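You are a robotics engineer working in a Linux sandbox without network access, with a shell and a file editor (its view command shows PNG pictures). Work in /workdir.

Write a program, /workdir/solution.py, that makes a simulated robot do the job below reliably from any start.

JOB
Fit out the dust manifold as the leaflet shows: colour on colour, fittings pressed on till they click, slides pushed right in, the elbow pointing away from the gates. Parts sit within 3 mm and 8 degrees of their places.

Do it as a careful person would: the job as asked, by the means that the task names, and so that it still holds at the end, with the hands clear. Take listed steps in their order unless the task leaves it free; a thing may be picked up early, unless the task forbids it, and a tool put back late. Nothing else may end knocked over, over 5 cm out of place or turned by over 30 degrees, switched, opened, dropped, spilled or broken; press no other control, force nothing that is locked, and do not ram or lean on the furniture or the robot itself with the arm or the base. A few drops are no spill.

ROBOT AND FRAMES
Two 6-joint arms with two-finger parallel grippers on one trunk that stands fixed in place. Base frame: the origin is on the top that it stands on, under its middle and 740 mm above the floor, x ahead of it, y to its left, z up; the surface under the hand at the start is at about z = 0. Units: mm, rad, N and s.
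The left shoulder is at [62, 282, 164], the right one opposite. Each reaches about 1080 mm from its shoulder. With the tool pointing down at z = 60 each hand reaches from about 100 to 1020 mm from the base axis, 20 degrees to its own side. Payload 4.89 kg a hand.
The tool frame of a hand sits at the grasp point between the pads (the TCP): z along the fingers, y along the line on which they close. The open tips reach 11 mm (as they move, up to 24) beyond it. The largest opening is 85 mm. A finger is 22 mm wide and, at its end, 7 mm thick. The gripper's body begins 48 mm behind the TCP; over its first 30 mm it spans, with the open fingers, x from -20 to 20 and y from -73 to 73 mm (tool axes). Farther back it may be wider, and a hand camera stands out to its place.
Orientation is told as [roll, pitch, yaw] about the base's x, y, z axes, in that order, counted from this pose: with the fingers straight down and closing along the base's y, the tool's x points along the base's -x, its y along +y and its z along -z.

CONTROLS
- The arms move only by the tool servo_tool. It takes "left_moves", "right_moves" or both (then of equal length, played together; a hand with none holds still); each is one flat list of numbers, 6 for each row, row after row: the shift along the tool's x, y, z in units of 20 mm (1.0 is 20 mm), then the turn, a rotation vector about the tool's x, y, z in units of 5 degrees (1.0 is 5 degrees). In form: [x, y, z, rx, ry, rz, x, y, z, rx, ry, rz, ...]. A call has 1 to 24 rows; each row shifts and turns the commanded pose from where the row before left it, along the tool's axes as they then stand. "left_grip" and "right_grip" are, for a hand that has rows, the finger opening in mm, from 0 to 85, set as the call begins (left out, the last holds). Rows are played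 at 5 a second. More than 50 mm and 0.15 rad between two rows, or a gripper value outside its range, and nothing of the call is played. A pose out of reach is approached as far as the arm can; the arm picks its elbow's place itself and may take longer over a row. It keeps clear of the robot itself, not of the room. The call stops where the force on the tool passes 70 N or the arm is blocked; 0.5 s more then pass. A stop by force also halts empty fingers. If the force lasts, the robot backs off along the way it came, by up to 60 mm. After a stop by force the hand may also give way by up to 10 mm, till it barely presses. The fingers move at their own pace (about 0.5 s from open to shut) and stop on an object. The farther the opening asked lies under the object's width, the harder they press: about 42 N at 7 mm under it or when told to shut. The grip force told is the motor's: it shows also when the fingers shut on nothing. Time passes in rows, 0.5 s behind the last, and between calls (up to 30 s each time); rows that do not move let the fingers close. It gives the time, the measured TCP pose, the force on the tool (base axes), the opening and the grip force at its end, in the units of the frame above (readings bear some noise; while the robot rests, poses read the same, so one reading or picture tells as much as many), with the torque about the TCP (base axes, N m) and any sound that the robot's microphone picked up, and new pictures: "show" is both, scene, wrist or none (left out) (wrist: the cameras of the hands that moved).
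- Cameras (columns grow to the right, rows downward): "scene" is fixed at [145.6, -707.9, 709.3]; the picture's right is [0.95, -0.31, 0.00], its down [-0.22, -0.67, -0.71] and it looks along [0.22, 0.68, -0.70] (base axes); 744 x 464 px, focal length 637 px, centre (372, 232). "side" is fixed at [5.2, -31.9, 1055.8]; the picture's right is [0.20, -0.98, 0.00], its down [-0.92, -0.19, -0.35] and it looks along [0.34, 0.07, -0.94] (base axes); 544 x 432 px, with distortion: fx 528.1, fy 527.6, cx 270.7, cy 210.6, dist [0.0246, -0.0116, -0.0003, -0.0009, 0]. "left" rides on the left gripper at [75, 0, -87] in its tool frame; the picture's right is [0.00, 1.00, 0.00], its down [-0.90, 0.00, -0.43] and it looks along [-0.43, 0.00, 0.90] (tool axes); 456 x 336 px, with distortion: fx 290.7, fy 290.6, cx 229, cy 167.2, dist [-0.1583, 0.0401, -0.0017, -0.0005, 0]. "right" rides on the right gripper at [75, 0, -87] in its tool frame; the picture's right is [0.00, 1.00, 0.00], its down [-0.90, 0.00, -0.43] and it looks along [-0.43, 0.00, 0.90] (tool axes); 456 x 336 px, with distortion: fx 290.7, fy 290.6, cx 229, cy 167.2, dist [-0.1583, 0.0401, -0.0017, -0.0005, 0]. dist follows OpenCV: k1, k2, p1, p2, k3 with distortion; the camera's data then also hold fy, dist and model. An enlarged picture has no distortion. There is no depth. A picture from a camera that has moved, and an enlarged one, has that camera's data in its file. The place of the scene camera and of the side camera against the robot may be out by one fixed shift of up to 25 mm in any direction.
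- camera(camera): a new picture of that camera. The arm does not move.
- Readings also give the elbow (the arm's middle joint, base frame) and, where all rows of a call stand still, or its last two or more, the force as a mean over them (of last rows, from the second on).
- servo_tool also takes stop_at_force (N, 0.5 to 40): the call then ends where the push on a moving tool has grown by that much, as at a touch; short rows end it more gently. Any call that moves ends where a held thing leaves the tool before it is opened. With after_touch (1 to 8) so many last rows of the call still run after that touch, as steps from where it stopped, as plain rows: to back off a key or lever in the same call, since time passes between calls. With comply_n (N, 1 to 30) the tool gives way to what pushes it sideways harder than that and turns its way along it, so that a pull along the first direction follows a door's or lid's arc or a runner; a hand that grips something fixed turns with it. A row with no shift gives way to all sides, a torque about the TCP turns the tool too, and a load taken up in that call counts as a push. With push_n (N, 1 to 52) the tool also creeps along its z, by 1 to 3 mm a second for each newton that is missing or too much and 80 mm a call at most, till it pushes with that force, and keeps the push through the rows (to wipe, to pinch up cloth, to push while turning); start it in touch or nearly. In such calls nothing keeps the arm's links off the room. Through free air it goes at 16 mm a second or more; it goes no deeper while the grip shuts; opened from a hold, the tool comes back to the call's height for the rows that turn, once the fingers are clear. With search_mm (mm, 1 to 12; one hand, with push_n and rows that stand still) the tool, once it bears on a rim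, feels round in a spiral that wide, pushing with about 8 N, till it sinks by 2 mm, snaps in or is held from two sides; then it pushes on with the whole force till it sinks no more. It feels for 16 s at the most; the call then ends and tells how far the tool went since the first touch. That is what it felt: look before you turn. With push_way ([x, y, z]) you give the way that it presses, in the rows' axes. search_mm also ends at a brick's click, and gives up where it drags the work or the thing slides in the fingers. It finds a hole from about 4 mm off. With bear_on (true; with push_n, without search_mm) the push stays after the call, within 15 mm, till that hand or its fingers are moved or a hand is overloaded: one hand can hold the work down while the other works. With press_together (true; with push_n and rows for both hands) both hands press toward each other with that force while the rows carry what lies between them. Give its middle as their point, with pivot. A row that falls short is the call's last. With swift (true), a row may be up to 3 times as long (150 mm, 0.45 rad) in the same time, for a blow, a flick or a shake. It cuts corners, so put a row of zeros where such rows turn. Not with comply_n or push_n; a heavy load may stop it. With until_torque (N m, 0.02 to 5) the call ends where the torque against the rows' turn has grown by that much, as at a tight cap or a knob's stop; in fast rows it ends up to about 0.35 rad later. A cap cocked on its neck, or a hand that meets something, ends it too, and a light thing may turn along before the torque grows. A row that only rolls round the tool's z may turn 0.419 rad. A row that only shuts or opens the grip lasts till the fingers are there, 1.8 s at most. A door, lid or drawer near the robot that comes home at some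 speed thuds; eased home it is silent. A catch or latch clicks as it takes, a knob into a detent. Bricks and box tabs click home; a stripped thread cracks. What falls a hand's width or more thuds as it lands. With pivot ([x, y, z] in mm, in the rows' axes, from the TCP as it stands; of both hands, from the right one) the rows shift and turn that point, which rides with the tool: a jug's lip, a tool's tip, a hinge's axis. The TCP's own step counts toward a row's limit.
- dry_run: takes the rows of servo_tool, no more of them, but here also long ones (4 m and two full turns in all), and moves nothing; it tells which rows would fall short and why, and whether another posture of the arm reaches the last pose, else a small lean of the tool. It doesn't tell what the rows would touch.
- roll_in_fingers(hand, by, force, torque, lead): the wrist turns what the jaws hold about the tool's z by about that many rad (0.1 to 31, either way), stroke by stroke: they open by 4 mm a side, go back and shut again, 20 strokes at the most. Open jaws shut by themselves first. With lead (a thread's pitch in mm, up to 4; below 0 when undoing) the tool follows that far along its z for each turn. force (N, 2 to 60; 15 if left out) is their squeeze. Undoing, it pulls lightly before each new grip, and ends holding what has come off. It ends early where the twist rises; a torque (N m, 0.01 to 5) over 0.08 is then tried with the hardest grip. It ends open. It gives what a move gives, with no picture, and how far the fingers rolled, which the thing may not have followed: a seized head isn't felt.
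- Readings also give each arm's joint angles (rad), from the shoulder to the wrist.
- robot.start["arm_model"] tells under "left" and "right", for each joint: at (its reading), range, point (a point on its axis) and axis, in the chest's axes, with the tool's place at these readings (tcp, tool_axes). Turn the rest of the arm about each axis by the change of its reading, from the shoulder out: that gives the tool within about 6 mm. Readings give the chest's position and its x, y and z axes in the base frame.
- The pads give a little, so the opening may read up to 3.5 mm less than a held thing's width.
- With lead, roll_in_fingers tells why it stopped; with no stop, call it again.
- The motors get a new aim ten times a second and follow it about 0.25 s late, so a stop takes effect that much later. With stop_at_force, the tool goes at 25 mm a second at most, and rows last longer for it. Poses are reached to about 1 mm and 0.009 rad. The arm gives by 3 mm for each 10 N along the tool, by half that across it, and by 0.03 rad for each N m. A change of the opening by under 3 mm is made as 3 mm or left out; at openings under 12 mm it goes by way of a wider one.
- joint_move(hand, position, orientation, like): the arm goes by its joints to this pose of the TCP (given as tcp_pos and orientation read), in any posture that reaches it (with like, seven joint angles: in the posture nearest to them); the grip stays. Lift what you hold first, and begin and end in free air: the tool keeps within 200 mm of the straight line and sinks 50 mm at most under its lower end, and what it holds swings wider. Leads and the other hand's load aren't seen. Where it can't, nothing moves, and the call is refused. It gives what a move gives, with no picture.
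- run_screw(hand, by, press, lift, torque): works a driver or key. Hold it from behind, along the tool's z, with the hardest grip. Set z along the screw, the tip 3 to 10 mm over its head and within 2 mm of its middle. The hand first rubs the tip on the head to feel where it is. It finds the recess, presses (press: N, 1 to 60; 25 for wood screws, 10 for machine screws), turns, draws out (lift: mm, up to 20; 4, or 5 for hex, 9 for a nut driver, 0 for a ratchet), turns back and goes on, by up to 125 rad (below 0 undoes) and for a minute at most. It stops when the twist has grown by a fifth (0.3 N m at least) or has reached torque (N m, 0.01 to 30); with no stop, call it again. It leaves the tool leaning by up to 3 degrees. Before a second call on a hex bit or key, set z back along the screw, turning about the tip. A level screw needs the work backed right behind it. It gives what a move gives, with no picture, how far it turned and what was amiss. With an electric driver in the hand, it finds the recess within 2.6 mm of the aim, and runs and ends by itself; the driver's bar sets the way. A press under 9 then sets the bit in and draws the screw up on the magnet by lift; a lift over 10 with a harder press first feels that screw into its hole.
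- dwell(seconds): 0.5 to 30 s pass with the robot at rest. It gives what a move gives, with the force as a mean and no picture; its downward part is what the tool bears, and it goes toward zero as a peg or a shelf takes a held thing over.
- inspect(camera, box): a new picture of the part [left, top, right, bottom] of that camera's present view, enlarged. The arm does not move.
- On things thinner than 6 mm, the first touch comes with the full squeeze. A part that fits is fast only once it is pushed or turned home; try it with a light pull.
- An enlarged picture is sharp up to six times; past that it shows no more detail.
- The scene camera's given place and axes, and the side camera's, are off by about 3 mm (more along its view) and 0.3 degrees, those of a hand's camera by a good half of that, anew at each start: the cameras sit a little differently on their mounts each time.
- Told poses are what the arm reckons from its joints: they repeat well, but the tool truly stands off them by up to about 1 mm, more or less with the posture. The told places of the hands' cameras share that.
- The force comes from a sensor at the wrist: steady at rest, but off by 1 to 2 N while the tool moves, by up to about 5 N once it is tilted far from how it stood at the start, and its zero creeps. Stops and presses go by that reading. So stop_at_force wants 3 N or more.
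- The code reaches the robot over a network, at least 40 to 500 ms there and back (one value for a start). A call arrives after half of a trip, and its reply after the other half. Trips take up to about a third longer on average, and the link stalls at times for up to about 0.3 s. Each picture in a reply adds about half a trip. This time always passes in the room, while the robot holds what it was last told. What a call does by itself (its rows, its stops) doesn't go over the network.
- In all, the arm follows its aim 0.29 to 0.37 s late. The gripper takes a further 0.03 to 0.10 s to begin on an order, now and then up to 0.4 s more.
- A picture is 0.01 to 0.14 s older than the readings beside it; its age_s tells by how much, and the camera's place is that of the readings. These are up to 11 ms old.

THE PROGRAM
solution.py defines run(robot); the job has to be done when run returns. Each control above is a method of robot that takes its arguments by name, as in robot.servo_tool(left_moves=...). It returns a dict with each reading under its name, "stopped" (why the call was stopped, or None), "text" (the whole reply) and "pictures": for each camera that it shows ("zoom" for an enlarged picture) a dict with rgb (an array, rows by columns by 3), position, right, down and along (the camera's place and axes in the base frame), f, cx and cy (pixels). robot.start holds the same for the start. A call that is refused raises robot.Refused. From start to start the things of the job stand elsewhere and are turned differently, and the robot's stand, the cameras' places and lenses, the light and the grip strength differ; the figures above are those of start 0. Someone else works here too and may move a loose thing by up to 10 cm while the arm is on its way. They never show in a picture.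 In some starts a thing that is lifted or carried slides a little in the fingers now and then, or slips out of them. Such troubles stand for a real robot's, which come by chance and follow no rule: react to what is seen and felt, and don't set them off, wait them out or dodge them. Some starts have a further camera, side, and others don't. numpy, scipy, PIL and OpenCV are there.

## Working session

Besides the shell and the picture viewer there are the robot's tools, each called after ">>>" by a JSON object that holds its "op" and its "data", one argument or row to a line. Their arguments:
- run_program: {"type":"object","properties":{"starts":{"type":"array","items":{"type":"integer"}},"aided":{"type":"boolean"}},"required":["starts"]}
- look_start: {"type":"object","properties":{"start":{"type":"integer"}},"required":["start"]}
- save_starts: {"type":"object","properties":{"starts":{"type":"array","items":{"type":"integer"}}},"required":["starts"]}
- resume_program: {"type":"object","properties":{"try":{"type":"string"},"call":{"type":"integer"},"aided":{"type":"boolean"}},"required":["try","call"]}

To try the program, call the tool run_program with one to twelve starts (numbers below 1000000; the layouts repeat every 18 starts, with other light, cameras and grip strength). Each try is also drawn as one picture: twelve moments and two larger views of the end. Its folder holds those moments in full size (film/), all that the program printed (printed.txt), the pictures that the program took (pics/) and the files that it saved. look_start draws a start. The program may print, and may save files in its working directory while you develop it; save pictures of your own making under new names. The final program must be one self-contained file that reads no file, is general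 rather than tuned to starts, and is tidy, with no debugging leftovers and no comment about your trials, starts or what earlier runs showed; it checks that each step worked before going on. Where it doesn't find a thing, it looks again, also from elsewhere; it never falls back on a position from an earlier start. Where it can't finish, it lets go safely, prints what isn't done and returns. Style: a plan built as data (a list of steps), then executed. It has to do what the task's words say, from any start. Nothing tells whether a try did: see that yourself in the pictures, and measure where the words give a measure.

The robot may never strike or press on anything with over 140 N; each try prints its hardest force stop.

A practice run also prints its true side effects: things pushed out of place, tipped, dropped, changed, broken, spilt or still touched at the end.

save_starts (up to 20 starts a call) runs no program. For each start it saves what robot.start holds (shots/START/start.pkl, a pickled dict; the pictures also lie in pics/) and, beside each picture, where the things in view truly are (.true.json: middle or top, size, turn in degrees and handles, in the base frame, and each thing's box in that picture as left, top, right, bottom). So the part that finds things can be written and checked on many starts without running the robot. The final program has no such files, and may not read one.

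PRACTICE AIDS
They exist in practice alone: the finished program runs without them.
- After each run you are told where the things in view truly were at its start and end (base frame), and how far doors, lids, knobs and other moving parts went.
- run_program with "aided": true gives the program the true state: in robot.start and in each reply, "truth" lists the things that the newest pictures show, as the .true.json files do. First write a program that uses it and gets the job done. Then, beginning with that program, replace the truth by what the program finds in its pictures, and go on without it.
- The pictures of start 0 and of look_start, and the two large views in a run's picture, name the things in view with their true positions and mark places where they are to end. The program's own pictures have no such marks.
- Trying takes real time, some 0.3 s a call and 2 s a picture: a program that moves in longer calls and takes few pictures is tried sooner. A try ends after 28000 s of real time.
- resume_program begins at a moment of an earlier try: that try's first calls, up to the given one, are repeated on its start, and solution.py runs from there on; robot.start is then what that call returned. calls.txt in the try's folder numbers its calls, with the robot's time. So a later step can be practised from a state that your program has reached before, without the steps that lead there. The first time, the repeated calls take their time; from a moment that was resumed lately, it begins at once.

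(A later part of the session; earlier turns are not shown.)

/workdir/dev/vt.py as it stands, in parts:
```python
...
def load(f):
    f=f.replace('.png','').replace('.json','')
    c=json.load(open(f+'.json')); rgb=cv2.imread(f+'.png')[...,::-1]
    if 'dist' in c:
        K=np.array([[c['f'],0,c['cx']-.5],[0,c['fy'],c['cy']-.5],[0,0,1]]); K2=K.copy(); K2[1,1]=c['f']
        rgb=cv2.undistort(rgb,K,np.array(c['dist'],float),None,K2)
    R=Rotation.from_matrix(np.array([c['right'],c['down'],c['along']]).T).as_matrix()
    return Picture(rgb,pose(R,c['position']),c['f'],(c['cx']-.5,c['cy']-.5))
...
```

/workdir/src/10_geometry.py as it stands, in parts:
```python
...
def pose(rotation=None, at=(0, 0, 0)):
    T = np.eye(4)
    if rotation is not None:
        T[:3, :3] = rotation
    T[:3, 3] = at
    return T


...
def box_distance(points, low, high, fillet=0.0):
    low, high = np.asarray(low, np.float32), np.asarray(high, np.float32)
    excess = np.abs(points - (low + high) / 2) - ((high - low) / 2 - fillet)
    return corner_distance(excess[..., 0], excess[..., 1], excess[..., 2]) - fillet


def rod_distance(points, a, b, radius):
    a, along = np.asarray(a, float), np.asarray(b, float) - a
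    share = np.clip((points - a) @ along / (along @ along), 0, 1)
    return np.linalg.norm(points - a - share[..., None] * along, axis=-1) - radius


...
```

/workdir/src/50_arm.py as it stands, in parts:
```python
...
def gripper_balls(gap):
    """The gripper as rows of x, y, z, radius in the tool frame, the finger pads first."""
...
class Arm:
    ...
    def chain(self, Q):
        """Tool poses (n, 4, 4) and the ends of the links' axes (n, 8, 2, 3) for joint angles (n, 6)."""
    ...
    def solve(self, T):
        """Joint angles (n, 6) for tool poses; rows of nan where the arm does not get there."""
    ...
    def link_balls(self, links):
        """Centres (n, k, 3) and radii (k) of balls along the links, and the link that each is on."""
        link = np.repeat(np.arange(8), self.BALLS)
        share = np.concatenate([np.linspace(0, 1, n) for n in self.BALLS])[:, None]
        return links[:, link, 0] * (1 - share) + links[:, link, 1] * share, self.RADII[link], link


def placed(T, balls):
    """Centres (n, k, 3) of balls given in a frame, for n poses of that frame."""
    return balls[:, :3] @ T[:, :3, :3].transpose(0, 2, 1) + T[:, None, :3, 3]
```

```bash
cd /workdir/dev; cat > m5.py <<'E'
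import glob,pickle,re
exec(''.join(open(f).read() for f in sorted(glob.glob('/workdir/src/[15]0*.py'))))
d=pickle.load(open('/workdir/shots/1/start.pkl','rb'))
A={h:Arm(d['arm_model'][h],np.array(d['chest position'])) for h in OTHER}
for h in A:
    a=A[h]; q=np.delete(d[h+'_joint angles'],2); T=a.chain(q)[0]; print(a.origin,a.upper,a.fore,a.offset,a.wrist,a.tool,T[0,:3,3],d[h+'_tcp_pos'],np.abs(a.solve(T)-q).max())
out=pickle.load(open('/workdir/runs/007_start1/probes.pkl','rb'))
N='base shoulder upper elbow fore w1 w2 w3'.split()
def clear(T,qr,gap,gr):
    a=A['left']; a.low[:]=-9; a.high[:]=9
    q=a.solve(T)
    if np.isnan(q).any(): return 999,'nan'
    T,L=a.chain(q); c,r,l=a.link_balls(L); g=gripper_balls(gap); gc=placed(T,g)[0]
    C=np.vstack([c[0],gc]); R=np.r_[r,g[:,3]]; names=[N[i] for i in l]+['pad']*22+['link']*32+['body']*5+['cam']*2+['plug']*2
    lk=np.r_[l,[8]*len(g)]
    res=[]
    for k in range(5):
        dd=rod_distance(C,*L[0,k],a.RADII[k])-R; dd[lk<(5 if k<3 else 7 if k==3 else 8)]=999
        res.append((dd.min(),names[dd.argmin()]+'-'+N[k]))
    T2,L2=A['right'].chain(qr)
    for k in range(8):
        dd=rod_distance(C,*L2[0,k],a.RADII[k])-R; res.append((dd.min(),names[dd.argmin()]+'-R'+N[k]))
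    g2=gripper_balls(gr); dd=(np.linalg.norm(C[:,None]-placed(T2,g2)[0],axis=2)-g2[:,3]).min(1)-R; res.append((dd.min(),names[dd.argmin()]+'-Rgrip'))
    for n,dd in (('foot',rod_distance(C,(0,0,0),(0,0,60),50)-R),('plate',box_distance(C,(-100,-30,95),(66,30,130))-R),('pole',rod_distance(C,(0,0,130),(-140,0,800),20)-R)):
        res.append((dd.min(),names[dd.argmin()]+'-'+n))
    return min(res)
for tag,h,P,ql,qr,gl,gr,text in out:
    m=re.search(r'\(row (\d+): ([^;]*); short by ([\d.]+)',text)
    k=int(m.group(1)) if m else 25
    if m and 'meet' not in m.group(2): 
        continue
    cs=[clear(pose(R,p),qr,gl,gr) for p,R in P[:k+1]]
    ok=min(cs[:k])
    if m or ok[0]<25: print(tag,f'ok {ok[0]:.0f} {ok[1]}', f'| fail {cs[k][0]:.0f} {cs[k][1]} short {m.group(3)} {m.group(2)[18:]} {P[k][0].round()}' if m else '')
E
python3 m5.py | sort -k4,4 | cut -c1-110 | awk 'NR%1==0' | head -120
```

```text
[ 60.  419.9 164.1] 425.01406894619504 391.9210748065758 133.99577000000002 141.45886327833966 142.10056298269
[ 60.  420.1 164.1] 425.0080603835025 391.9570306664749 133.96655 141.39572129311412 142.00007042251775 [ 479.
other ok 52 cam-fore | fail 36 w2-Rupper short 17.0  the other arm [ 162. -223.   88.]
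other ok 53 cam-fore | fail 33 w3-Rupper short 17.0  the other arm [ 214. -222.   91.]
pole ok -1 cam-pole | fail -5 pad-plate short 17.0  the robot's body [13. 73. 99.]
pole ok -16 cam-pole | fail -33 cam-pole short 19.0  the robot's body [42. 73. 89.]
pole ok -18 cam-pole 
pole ok -9 cam-pole | fail -22 cam-pole short 14.0  the robot's body [37. 89. 68.]
pole ok 11 cam-pole 
other ok 17 link-Rbase | fail -10 link-Rbase short 25.0  the robot's body [  96. -295.   56.]
other ok 21 link-Rbase | fail -8 link-Rbase short 24.0  the robot's body [  98. -291.   57.]
other ok 28 link-Rbase | fail 2 link-Rbase short 10.0  the robot's body [  94. -287.   56.]
other ok 28 link-Rbase | fail 5 link-Rbase short 14.0  the robot's body [  95. -298.   55.]
other ok 29 link-Rbase | fail 2 link-Rbase short 12.0  the other arm [ 102. -291.   64.]
other ok 35 link-Rbase | fail 7 link-Rbase short 4.0  the robot's body [  74. -272.   73.]
other ok 17 link-Rshoulder | fail -13 link-Rbase short 30.0  the robot's body [  88. -297.   57.]
other ok 18 link-Rshoulder | fail -3 w2-Rbase short 30.0  the robot's body [  72. -304.   39.]
other ok 20 link-Rshoulder | fail -5 link-Rshoulder short 17.0  the robot's body [  91. -294.   74.]
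other ok 33 link-Rshoulder | fail 9 link-Rbase short 10.0  the robot's body [  95. -280.   49.]
pole ok -10 link-pole | fail -11 link-pole short 20.0  the robot's body [ 35.   7. 167.]
pole ok -2 link-pole 
pole ok -2 link-pole | fail -19 link-pole short 9.0  the robot's body [ 41.  27. 220.]
pole ok -4 link-pole | fail -22 link-pole short 19.0  the robot's body [ 16.  67. 155.]
pole ok 7 link-pole | fail -1 link-pole short 3.0  the robot's body [ -5.  90. 186.]
self ok 23 link-shoulder 
self ok 27 link-shoulder | fail 21 link-shoulder short 6.0  the robot's body [188. 277. 175.]
self ok 43 link-shoulder | fail 29 link-shoulder short 7.0  the robot's body [246. 292. 115.]
pole ok -15 pad-plate | fail -22 pad-plate short 12.0  the robot's body [ 36.  59. 109.]
pole ok -16 pad-plate 
pole ok -21 pad-plate | fail -21 pad-plate short 21.0  the robot's body [ 21.  34. 109.]
pole ok -8 pad-plate 
pole ok 6 pad-plate 
pole ok 5 pad-pole 
self ok 23 pad-shoulder | fail 12 pad-shoulder short 13.0  the robot's body [164. 273. 183.]
self ok 29 pad-shoulder | fail 21 pad-shoulder short 6.0  the robot's body [164. 263. 190.]
self ok 30 pad-shoulder | fail 18 pad-shoulder short 8.0  the robot's body [242. 372. 172.]
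self ok 31 pad-shoulder | fail 19 pad-shoulder short 5.0  the robot's body [239. 366. 196.]
self ok 32 pad-shoulder | fail 20 pad-shoulder short 4.0  the robot's body [203. 300. 183.]
other ok 20 plug-Rbase | fail -5 plug-Rbase short 27.0  the other arm [  67. -304.   66.]
pole ok -18 plug-pole 
pole ok 0 plug-pole | fail -20 plug-pole short 11.0  the robot's body [27. 45. 99.]
pole ok 1 plug-pole 
pole ok 10 plug-pole 
self ok -1 w1-base | fail -6 w1-base short 11.0  the robot's body [170. 266. 140.]
self ok -10 w1-base | fail -20 w1-base short 6.0  the robot's body [265. 424. 125.]
self ok -13 w1-base | fail -22 w1-base short 4.0  the robot's body [194. 289.  78.]
self ok -15 w1-base | fail -23 w1-base short 10.0  the robot's body [237. 319. 122.]
self ok -17 w1-base | fail -24 w1-base short 4.0  the robot's body [200. 365. 125.]
self ok -17 w1-base | fail -27 w1-base short 5.0  the robot's body [248. 329. 117.]
self ok -18 w1-base | fail -28 w1-base short 10.0  the robot's body [286. 383. 159.]
self ok -22 w1-base | fail -33 w1-base short 11.0  the robot's body [258. 396. 113.]
self ok -25 w1-base | fail -35 w1-base short 11.0  the robot's body [248. 341. 110.]
self ok -26 w1-base 
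self ok -26 w1-base | fail -36 w1-base short 6.0  the robot's body [250. 356. 109.]
self ok -27 w1-base | fail -36 w1-base short 3.0  the robot's body [253. 340. 108.]
self ok -3 w1-base | fail -6 w1-base short 11.0  the robot's body [130. 260. 135.]
self ok -31 w1-base | fail -38 w1-base short 4.0  the robot's body [237. 340. 108.]
self ok -31 w1-base | fail -40 w1-base short 11.0  the robot's body [243. 343. 106.]
self ok -31 w1-base | fail -42 w1-base short 10.0  the robot's body [253. 334. 100.]
self ok -35 w1-base | fail -42 w1-base short 7.0  the robot's body [203. 282. 104.]
self ok -39 w1-base | fail -45 w1-base short 3.0  the robot's body [231. 340. 100.]
self ok -39 w1-base | fail -45 w1-base short 9.0  the robot's body [253. 417. 100.]
self ok -4 w1-base | fail -13 w1-base short 6.0  the robot's body [265. 391. 131.]
self ok -41 w1-base | fail -49 w1-base short 10.0  the robot's body [263. 420.  95.]
self ok -45 w1-base | fail -52 w1-base short 8.0  the robot's body [177. 270.  93.]
self ok -5 w1-base | fail -12 w1-base short 15.0  the robot's body [183. 279. 134.]
self ok -5 w1-base | fail -15 w1-base short 4.0  the robot's body [264. 408. 130.]
self ok -50 w1-base | fail -58 w1-base short 12.0  the robot's body [204. 288. 121.]
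self ok -55 w1-base | fail -65 w1-base short 4.0  the robot's body [266. 406.  77.]
self ok -65 w1-base 
self ok -66 w1-base | fail -83 w2-upper short 7.0  the robot's body [295. 369. 133.]
self ok -69 w1-base | fail -80 w2-upper short 8.0  the robot's body [269. 349. 133.]
self ok -79 w1-base | fail -89 w2-upper short 11.0  the robot's body [193. 313.  82.]
self ok -8 w1-base | fail -17 w1-base short 9.0  the robot's body [249. 343. 129.]
self ok 1 w1-base | fail -4 w1-base short 8.0  the robot's body [154. 254. 142.]
self ok 10 w1-base | fail 4 w1-base short 4.0  the robot's body [292. 374. 171.]
self ok 11 w1-base | fail 4 w1-base short 5.0  the robot's body [231. 307. 149.]
self ok 12 w1-base 
self ok 13 w1-base 
self ok 15 w1-base | fail 8 w1-base short 8.0  the robot's body [216. 300. 155.]
self ok 16 w1-base | fail 11 w1-base short 8.0  the robot's body [261. 419. 157.]
self ok 16 w1-base | fail 12 w1-base short 7.0  the robot's body [194. 279. 158.]
self ok 18 w1-base | fail 10 w1-base short 9.0  the robot's body [291. 352. 174.]
self ok 18 w1-base | fail 14 w1-base short 5.0  the robot's body [256. 406. 160.]
self ok 2 w1-base | fail -3 w1-base short 13.0  the robot's body [110. 264.  75.]
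self ok 24 w1-base | fail 18 link-shoulder short 7.0  the robot's body [205. 287. 167.]
self ok 3 w1-base | fail -6 elbow-pole short 11.0  the robot's body [255. 427. 143.]
self ok 37 w1-base | fail 34 w1-base short 3.0  the robot's body [200. 259. 206.]
self ok 4 w1-base | fail -13 elbow-pole short 6.0  the robot's body [262. 434. 141.]
self ok 5 w1-base | fail -5 w1-base short 13.0  the robot's body [302. 414. 186.]
self ok 6 w1-base | fail 3 w1-base short 4.0  the robot's body [237. 360. 148.]
self ok 9 w1-base | fail 2 w1-base short 13.0  the robot's body [288. 398. 146.]
self ok 9 w1-base | fail 4 w1-base short 4.0  the robot's body [225. 339. 149.]
self ok -92 w1-upper | fail -92 w1-upper short 9.0  the robot's body [234. 440.  39.]
other ok 42 w2-Rupper | fail 29 w2-Rupper short 30.0  the other arm [ 135. -246.   83.]
other ok 46 w2-Rupper | fail 27 w2-Rupper short 30.0  the other arm [ 186. -236.   77.]
other ok 47 w2-Rupper | fail 29 w2-Rupper short 29.0  the other arm [ 170. -237.   75.]
other ok 48 w2-Rupper | fail 28 w2-Rupper short 29.0  the other arm [ 178. -233.   81.]
other ok 48 w2-Rupper | fail 34 w2-Rupper short 17.0  the other arm [ 142. -243.   70.]
other ok 48 w2-Rupper | fail 36 w2-Rupper short 10.0  the other arm [ 134. -251.   60.]
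other ok 49 w2-Rupper | fail 31 w2-Rupper short 25.0  the other arm [ 170. -231.   81.]
other ok 49 w2-Rupper | fail 32 w2-Rupper short 25.0  the other arm [ 163. -239.   68.]
other ok 51 w2-Rupper | fail 30 w2-Rupper short 23.0  the other arm [ 180. -218.  102.]
other ok 51 w2-Rupper | fail 33 w2-Rupper short 19.0  the other arm [ 175. -224.   87.]
other ok 51 w2-Rupper | fail 34 w2-Rupper short 18.0  the other arm [ 154. -228.   87.]
other ok 53 w2-Rupper | fail 35 w2-Rupper short 18.0  the other arm [ 176. -225.   80.]
other ok 53 w2-Rupper | fail 37 w2-Rupper short 16.0  the other arm [ 159. -234.   68.]
other ok 54 w2-Rupper | fail 38 w2-Rupper short 9.0  the other arm [ 150. -224.   88.]
other ok 16 w2-pole | fail -4 link-Rbase short 26.0  the robot's body [  39. -284.   45.]
other ok 27 w2-pole | fail 2 link-Rbase short 14.0  the robot's body [  43. -296.   64.]
self ok -65 w2-upper | fail -85 w2-upper short 3.0  the robot's body [285. 408. 100.]
other ok 43 w3-Rupper | fail 22 w3-Rupper short 31.0  the other arm [ 204. -234.   91.]
pole ok -11 w3-plate | fail -24 w3-plate short 16.0  the robot's body [17. 43. 80.]
pole ok -14 w3-plate | fail -30 w3-plate short 14.0  the robot's body [78.  6. 71.]
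pole ok -18 w3-plate | fail -28 w3-plate short 19.0  the robot's body [50. 44. 58.]
pole ok -18 w3-plate | fail -28 w3-plate short 6.0  the robot's body [58. 25. 82.]
pole ok -23 w3-plate | fail -36 w3-plate short 20.0  the robot's body [72.  7. 59.]
pole ok -25 w3-plate | fail -33 w3-plate short 10.0  the robot's body [50. 10. 77.]
pole ok -1 w3-pole | fail -19 w3-pole short 6.0  the robot's body [ 21.   5. 174.]
pole ok -11 w3-pole 
```

```bash
cd /workdir && ls -la . src dev runs && cat src/10_geometry.py
```

```text
.:
total 48
drwxr-xr-x  9 agent agent 4096 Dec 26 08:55 .
drwxr-xr-x 22 root  root  4096 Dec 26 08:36 ..
drwxr-xr-x  2 agent agent 4096 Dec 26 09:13 dev
drwxr-xr-x  2 agent agent 4096 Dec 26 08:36 pics
drwxr-xr-x  9 agent agent 4096 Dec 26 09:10 runs
drwxr-xr-x 20 agent agent 4096 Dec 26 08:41 shots
-rw-r--r--  1 agent agent 6143 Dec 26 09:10 solution.py
drwxr-xr-x  2 agent agent 4096 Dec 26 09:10 src
drwxr-xr-x  3 agent agent 4096 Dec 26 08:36 start0
drwxr-xr-x  2 agent agent 4096 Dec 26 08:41 tmp

dev:
total 64
drwxr-xr-x 2 agent agent 4096 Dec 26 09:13 .
drwxr-xr-x 9 agent agent 4096 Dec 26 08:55 ..
-rw-r--r-- 1 agent agent 1528 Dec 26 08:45 e1.py
-rw-r--r-- 1 agent agent 1382 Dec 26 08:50 e2.py
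-rw-r--r-- 1 agent agent 1945 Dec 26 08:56 e3.py
-rw-r--r-- 1 agent agent 1836 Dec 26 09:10 e4.py
-rw-r--r-- 1 agent agent  552 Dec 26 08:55 m1.py
-rw-r--r-- 1 agent agent  333 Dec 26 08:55 m2.py
-rw-r--r-- 1 agent agent  595 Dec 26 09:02 m3.py
-rw-r--r-- 1 agent agent 5145 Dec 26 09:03 m4.py
-rw-r--r-- 1 agent agent 2072 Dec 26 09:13 m5.py
-rw-r--r-- 1 agent agent  671 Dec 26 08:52 tri.py
-rw-r--r-- 1 agent agent 1676 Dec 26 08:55 vt.py
-rw-r--r-- 1 agent agent 4307 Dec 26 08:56 xlib.py

runs:
total 36
drwxr-xr-x 9 agent agent 4096 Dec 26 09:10 .
drwxr-xr-x 9 agent agent 4096 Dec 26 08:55 ..
drwxr-xr-x 3 agent agent 4096 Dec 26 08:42 002_start1
drwxr-xr-x 4 agent agent 4096 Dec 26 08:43 003_start1
drwxr-xr-x 4 agent agent 4096 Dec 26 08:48 004_start1
drwxr-xr-x 4 agent agent 4096 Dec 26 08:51 005_start1
drwxr-xr-x 4 agent agent 4096 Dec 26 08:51 005_start4
drwxr-xr-x 4 agent agent 4096 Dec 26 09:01 006_start1
drwxr-xr-x 4 agent agent 4096 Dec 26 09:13 007_start1

src:
total 36
drwxr-xr-x 2 agent agent 4096 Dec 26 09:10 .
drwxr-xr-x 9 agent agent 4096 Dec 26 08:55 ..
-rw-r--r-- 1 agent agent 8133 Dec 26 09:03 10_geometry.py
-rw-r--r-- 1 agent agent 2144 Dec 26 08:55 20_parts.py
-rw-r--r-- 1 agent agent 6659 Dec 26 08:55 30_picture.py
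-rw-r--r-- 1 agent agent 6183 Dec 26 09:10 50_arm.py
import itertools
from dataclasses import dataclass, field

import cv2
import numpy as np
from scipy.spatial.transform import Rotation

# ======================================================================================
# Geometry. A pose is a 4 x 4 matrix; lengths are in mm, named angles in degrees.
# ======================================================================================

X, Y, Z = np.eye(3)
HERE = np.eye(4)


def unit(v):
    v = np.asarray(v, float)
    return v / np.maximum(np.linalg.norm(v, axis=-1, keepdims=True), 1e-9)


def pose(rotation=None, at=(0, 0, 0)):
    T = np.eye(4)
    if rotation is not None:
        T[:3, :3] = rotation
    T[:3, 3] = at
    return T


def shift(*by):
    return pose(at=np.ravel(by))


def twist(rotvec):
    return cv2.Rodrigues(np.asarray(rotvec, float))[0]


def rotvec_of(R):
    return Rotation.from_matrix(R[:3, :3]).as_rotvec()


def turn(axis, degrees):
    return pose(twist(unit(axis) * np.radians(degrees)))


def inverse(T):
    return pose(T[:3, :3].T, -T[:3, :3].T @ T[:3, 3])


def apply(T, points):
    return np.asarray(points, float) @ T[:3, :3].T + T[:3, 3]


def angle_between(a, b):
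    return np.degrees(np.arccos(np.clip(unit(a) @ unit(b), -1, 1)))


def swing(a, b):
    """The smallest turn that takes direction a to direction b."""
    axis = np.cross(a, b)
    if np.linalg.norm(axis) < 1e-9:
        axis = np.cross(a, X if abs(unit(a)[0]) < 0.9 else Y)
    return turn(axis, angle_between(a, b))


def about(point, T):
    """The turn T, made about a point in place of the origin."""
    return shift(point) @ T @ shift(-np.asarray(point, float))


def between(A, B, share):
    R = A[:3, :3] @ twist(share * rotvec_of(A[:3, :3].T @ B[:3, :3]))
    return pose(R, A[:3, 3] + share * (B[:3, 3] - A[:3, 3]))


def apart(A, B):
    """Distance (mm) and angle (degrees) between two poses."""
    return (np.linalg.norm(A[:3, 3] - B[:3, 3]),
            np.degrees(np.linalg.norm(rotvec_of(A[:3, :3].T @ B[:3, :3]))))


def heading(v):
    return np.degrees(np.arctan2(v[1], v[0]))


def directions(count):
    """Unit vectors spread evenly over the sphere."""
    k = np.arange(count) + 0.5
    z, a = 1 - 2 * k / count, k * np.pi * (3 - np.sqrt(5))
    r = np.sqrt(1 - z * z)
    return np.stack([r * np.cos(a), r * np.sin(a), z], 1)


def corner_distance(*excess):
    """Signed distance to a solid, from how far a point lies beyond each pair of its faces."""
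    outside = np.sqrt(sum(np.maximum(e, 0) ** 2 for e in excess))
    return outside + np.minimum(np.maximum.reduce(excess), 0)


def box_distance(points, low, high, fillet=0.0):
    low, high = np.asarray(low, np.float32), np.asarray(high, np.float32)
    excess = np.abs(points - (low + high) / 2) - ((high - low) / 2 - fillet)
    return corner_distance(excess[..., 0], excess[..., 1], excess[..., 2]) - fillet


def rod_distance(points, a, b, radius):
    a, along = np.asarray(a, float), np.asarray(b, float) - a
    share = np.clip((points - a) @ along / (along @ along), 0, 1)
    return np.linalg.norm(points - a - share[..., None] * along, axis=-1) - radius


class Shape:
    """A rigid thing: solids give its distance field, edge samples give its look in a picture.

    An edge sample is a point, a tangent and a radius. With a radius it stands for a piece of
    a round surface, whose outline lies that far to the side of the point, wherever one looks from.
    """

    def __init__(self, spacing=2.0):
        self.spacing = spacing
        self.solids, self.hollows = [], []
        self.edges = np.zeros((0, 7))

    def add_edges(self, points, tangents, radius=0.0):
        for r in (radius, -radius) if radius else (0,):
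            rows = np.column_stack([points, unit(tangents), np.full(len(points), r)])
            self.edges = np.vstack([self.edges, rows])

    def line(self, a, b, radius=0.0):
        a, b = np.asarray(a, float), np.asarray(b, float)
        count = max(1, round(np.linalg.norm(b - a) / self.spacing))
        points = a + (np.arange(count)[:, None] + 0.5) / count * (b - a)
        self.add_edges(points, np.tile(b - a, (count, 1)), radius)

    def loop(self, corners):
        for a, b in zip(corners, corners[1:] + corners[:1]):
            self.line(a, b)

    def ring(self, radius, z, frame=HERE, thickness=0.0, arc=360):
        count = max(6, round(np.radians(arc) * (radius + thickness) / self.spacing))
        a = (np.arange(count) + 0.5) / count * np.radians(arc)
        points = np.stack([radius * np.cos(a), radius * np.sin(a), np.full(count, z)], 1)
        tangents = np.stack([-np.sin(a), np.cos(a), 0 * a], 1)
        self.add_edges(apply(frame, points), tangents @ frame[:3, :3].T, thickness)

    def box(self, low, high, fillet=0.0, edges=True):
        self.solids.append(lambda p: box_distance(p, low, high, fillet))
        ends = np.array([low, high], float) + [[fillet], [-fillet]]
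        for axis, i, j in itertools.product(range(3), range(2), range(2)) if edges else ():
            a, b = ends.copy()
            for other, end in (((axis + 1) % 3, i), ((axis + 2) % 3, j)):
                a[other] = b[other] = ends[end, other]
            self.line(a, b, fillet)

    def lathe(self, profile, frame=HERE, hollow=False, plain=()):
        """A round solid or bore along z, from (radius, z) pairs; plain pairs show no edge."""
        back = inverse(frame).astype(np.float32)
        radii, heights = np.array(profile, float).T
        middle, half = (heights[-1] + heights[0]) / 2, (heights[-1] - heights[0]) / 2 + 0.3 * hollow
        rising = heights + 1e-3 * np.arange(len(heights))

        def distance(p):
            p = p @ back[:3, :3].T + back[:3, 3]
            return corner_distance(np.hypot(p[..., 0], p[..., 1]) - np.interp(p[..., 2], rising, radii),
                                   np.abs(p[..., 2] - middle) - half)

        (self.hollows if hollow else self.solids).append(distance)
        for k, (radius, z) in enumerate(profile):
            if k not in plain:
                self.ring(radius, z, frame)
            if k and not hollow and radius == radii[k - 1]:
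                self.line(*apply(frame, [heights[k - 1] * Z, z * Z]), radius)

    def bend(self, radius, thickness, frame):
        """A quarter of a ring of round section, from the frame's x axis to its y axis."""
        back = inverse(frame).astype(np.float32)

        def distance(p):
            p = p @ back[:3, :3].T + back[:3, 3]
            tube = np.hypot(np.hypot(p[..., 0], p[..., 1]) - radius, p[..., 2]) - thickness
            return corner_distance(tube, -p[..., 0] - 1, -p[..., 1] - 1)

        self.solids.append(distance)
        self.ring(radius, 0, frame, thickness, arc=90)

    def distance(self, points, filled=False):
        """Signed distance to the surface; filled leaves the bores out."""
        points = np.asarray(points, np.float32)
        d = np.minimum.reduce([solid(points) for solid in self.solids])
        for hollow in () if filled else self.hollows:
            d = np.maximum(d, -hollow(points))
        return d

    def edge_points(self, eye, index):
        centres, tangents, radii = np.split(self.edges[index], [3, 6], axis=1)
        sight = eye - centres
        sight -= tangents * np.sum(sight * tangents, 1, keepdims=True)
        lean = np.clip(np.abs(radii) / np.linalg.norm(sight, axis=1, keepdims=True), 0, 1)
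        return (centres + radii * np.sqrt(1 - lean ** 2) * unit(np.cross(tangents, sight))
                + np.abs(radii) * lean * unit(sight))

    def outline(self, eye, every=1):
        """Points, tangents and indices of the edges that show from eye (in the shape's frame)."""
        index = np.arange(0, len(self.edges), every)
        points = self.edge_points(eye, index)
        shown = self.distance(sight_lines(points, eye)).min(1) > -0.1
        return points[shown], self.edges[index[shown], 3:6], index[shown]


SIGHT_STEPS = np.array([0.4, 1, 2, 3.5, 5.5, 8, 11, 15, 19, 24, 29, 35, 42, 50, 60, 72])


def sight_lines(points, eye, steps=SIGHT_STEPS):
    return points[:, None] + unit(eye - points)[:, None] * steps[:, None]
```

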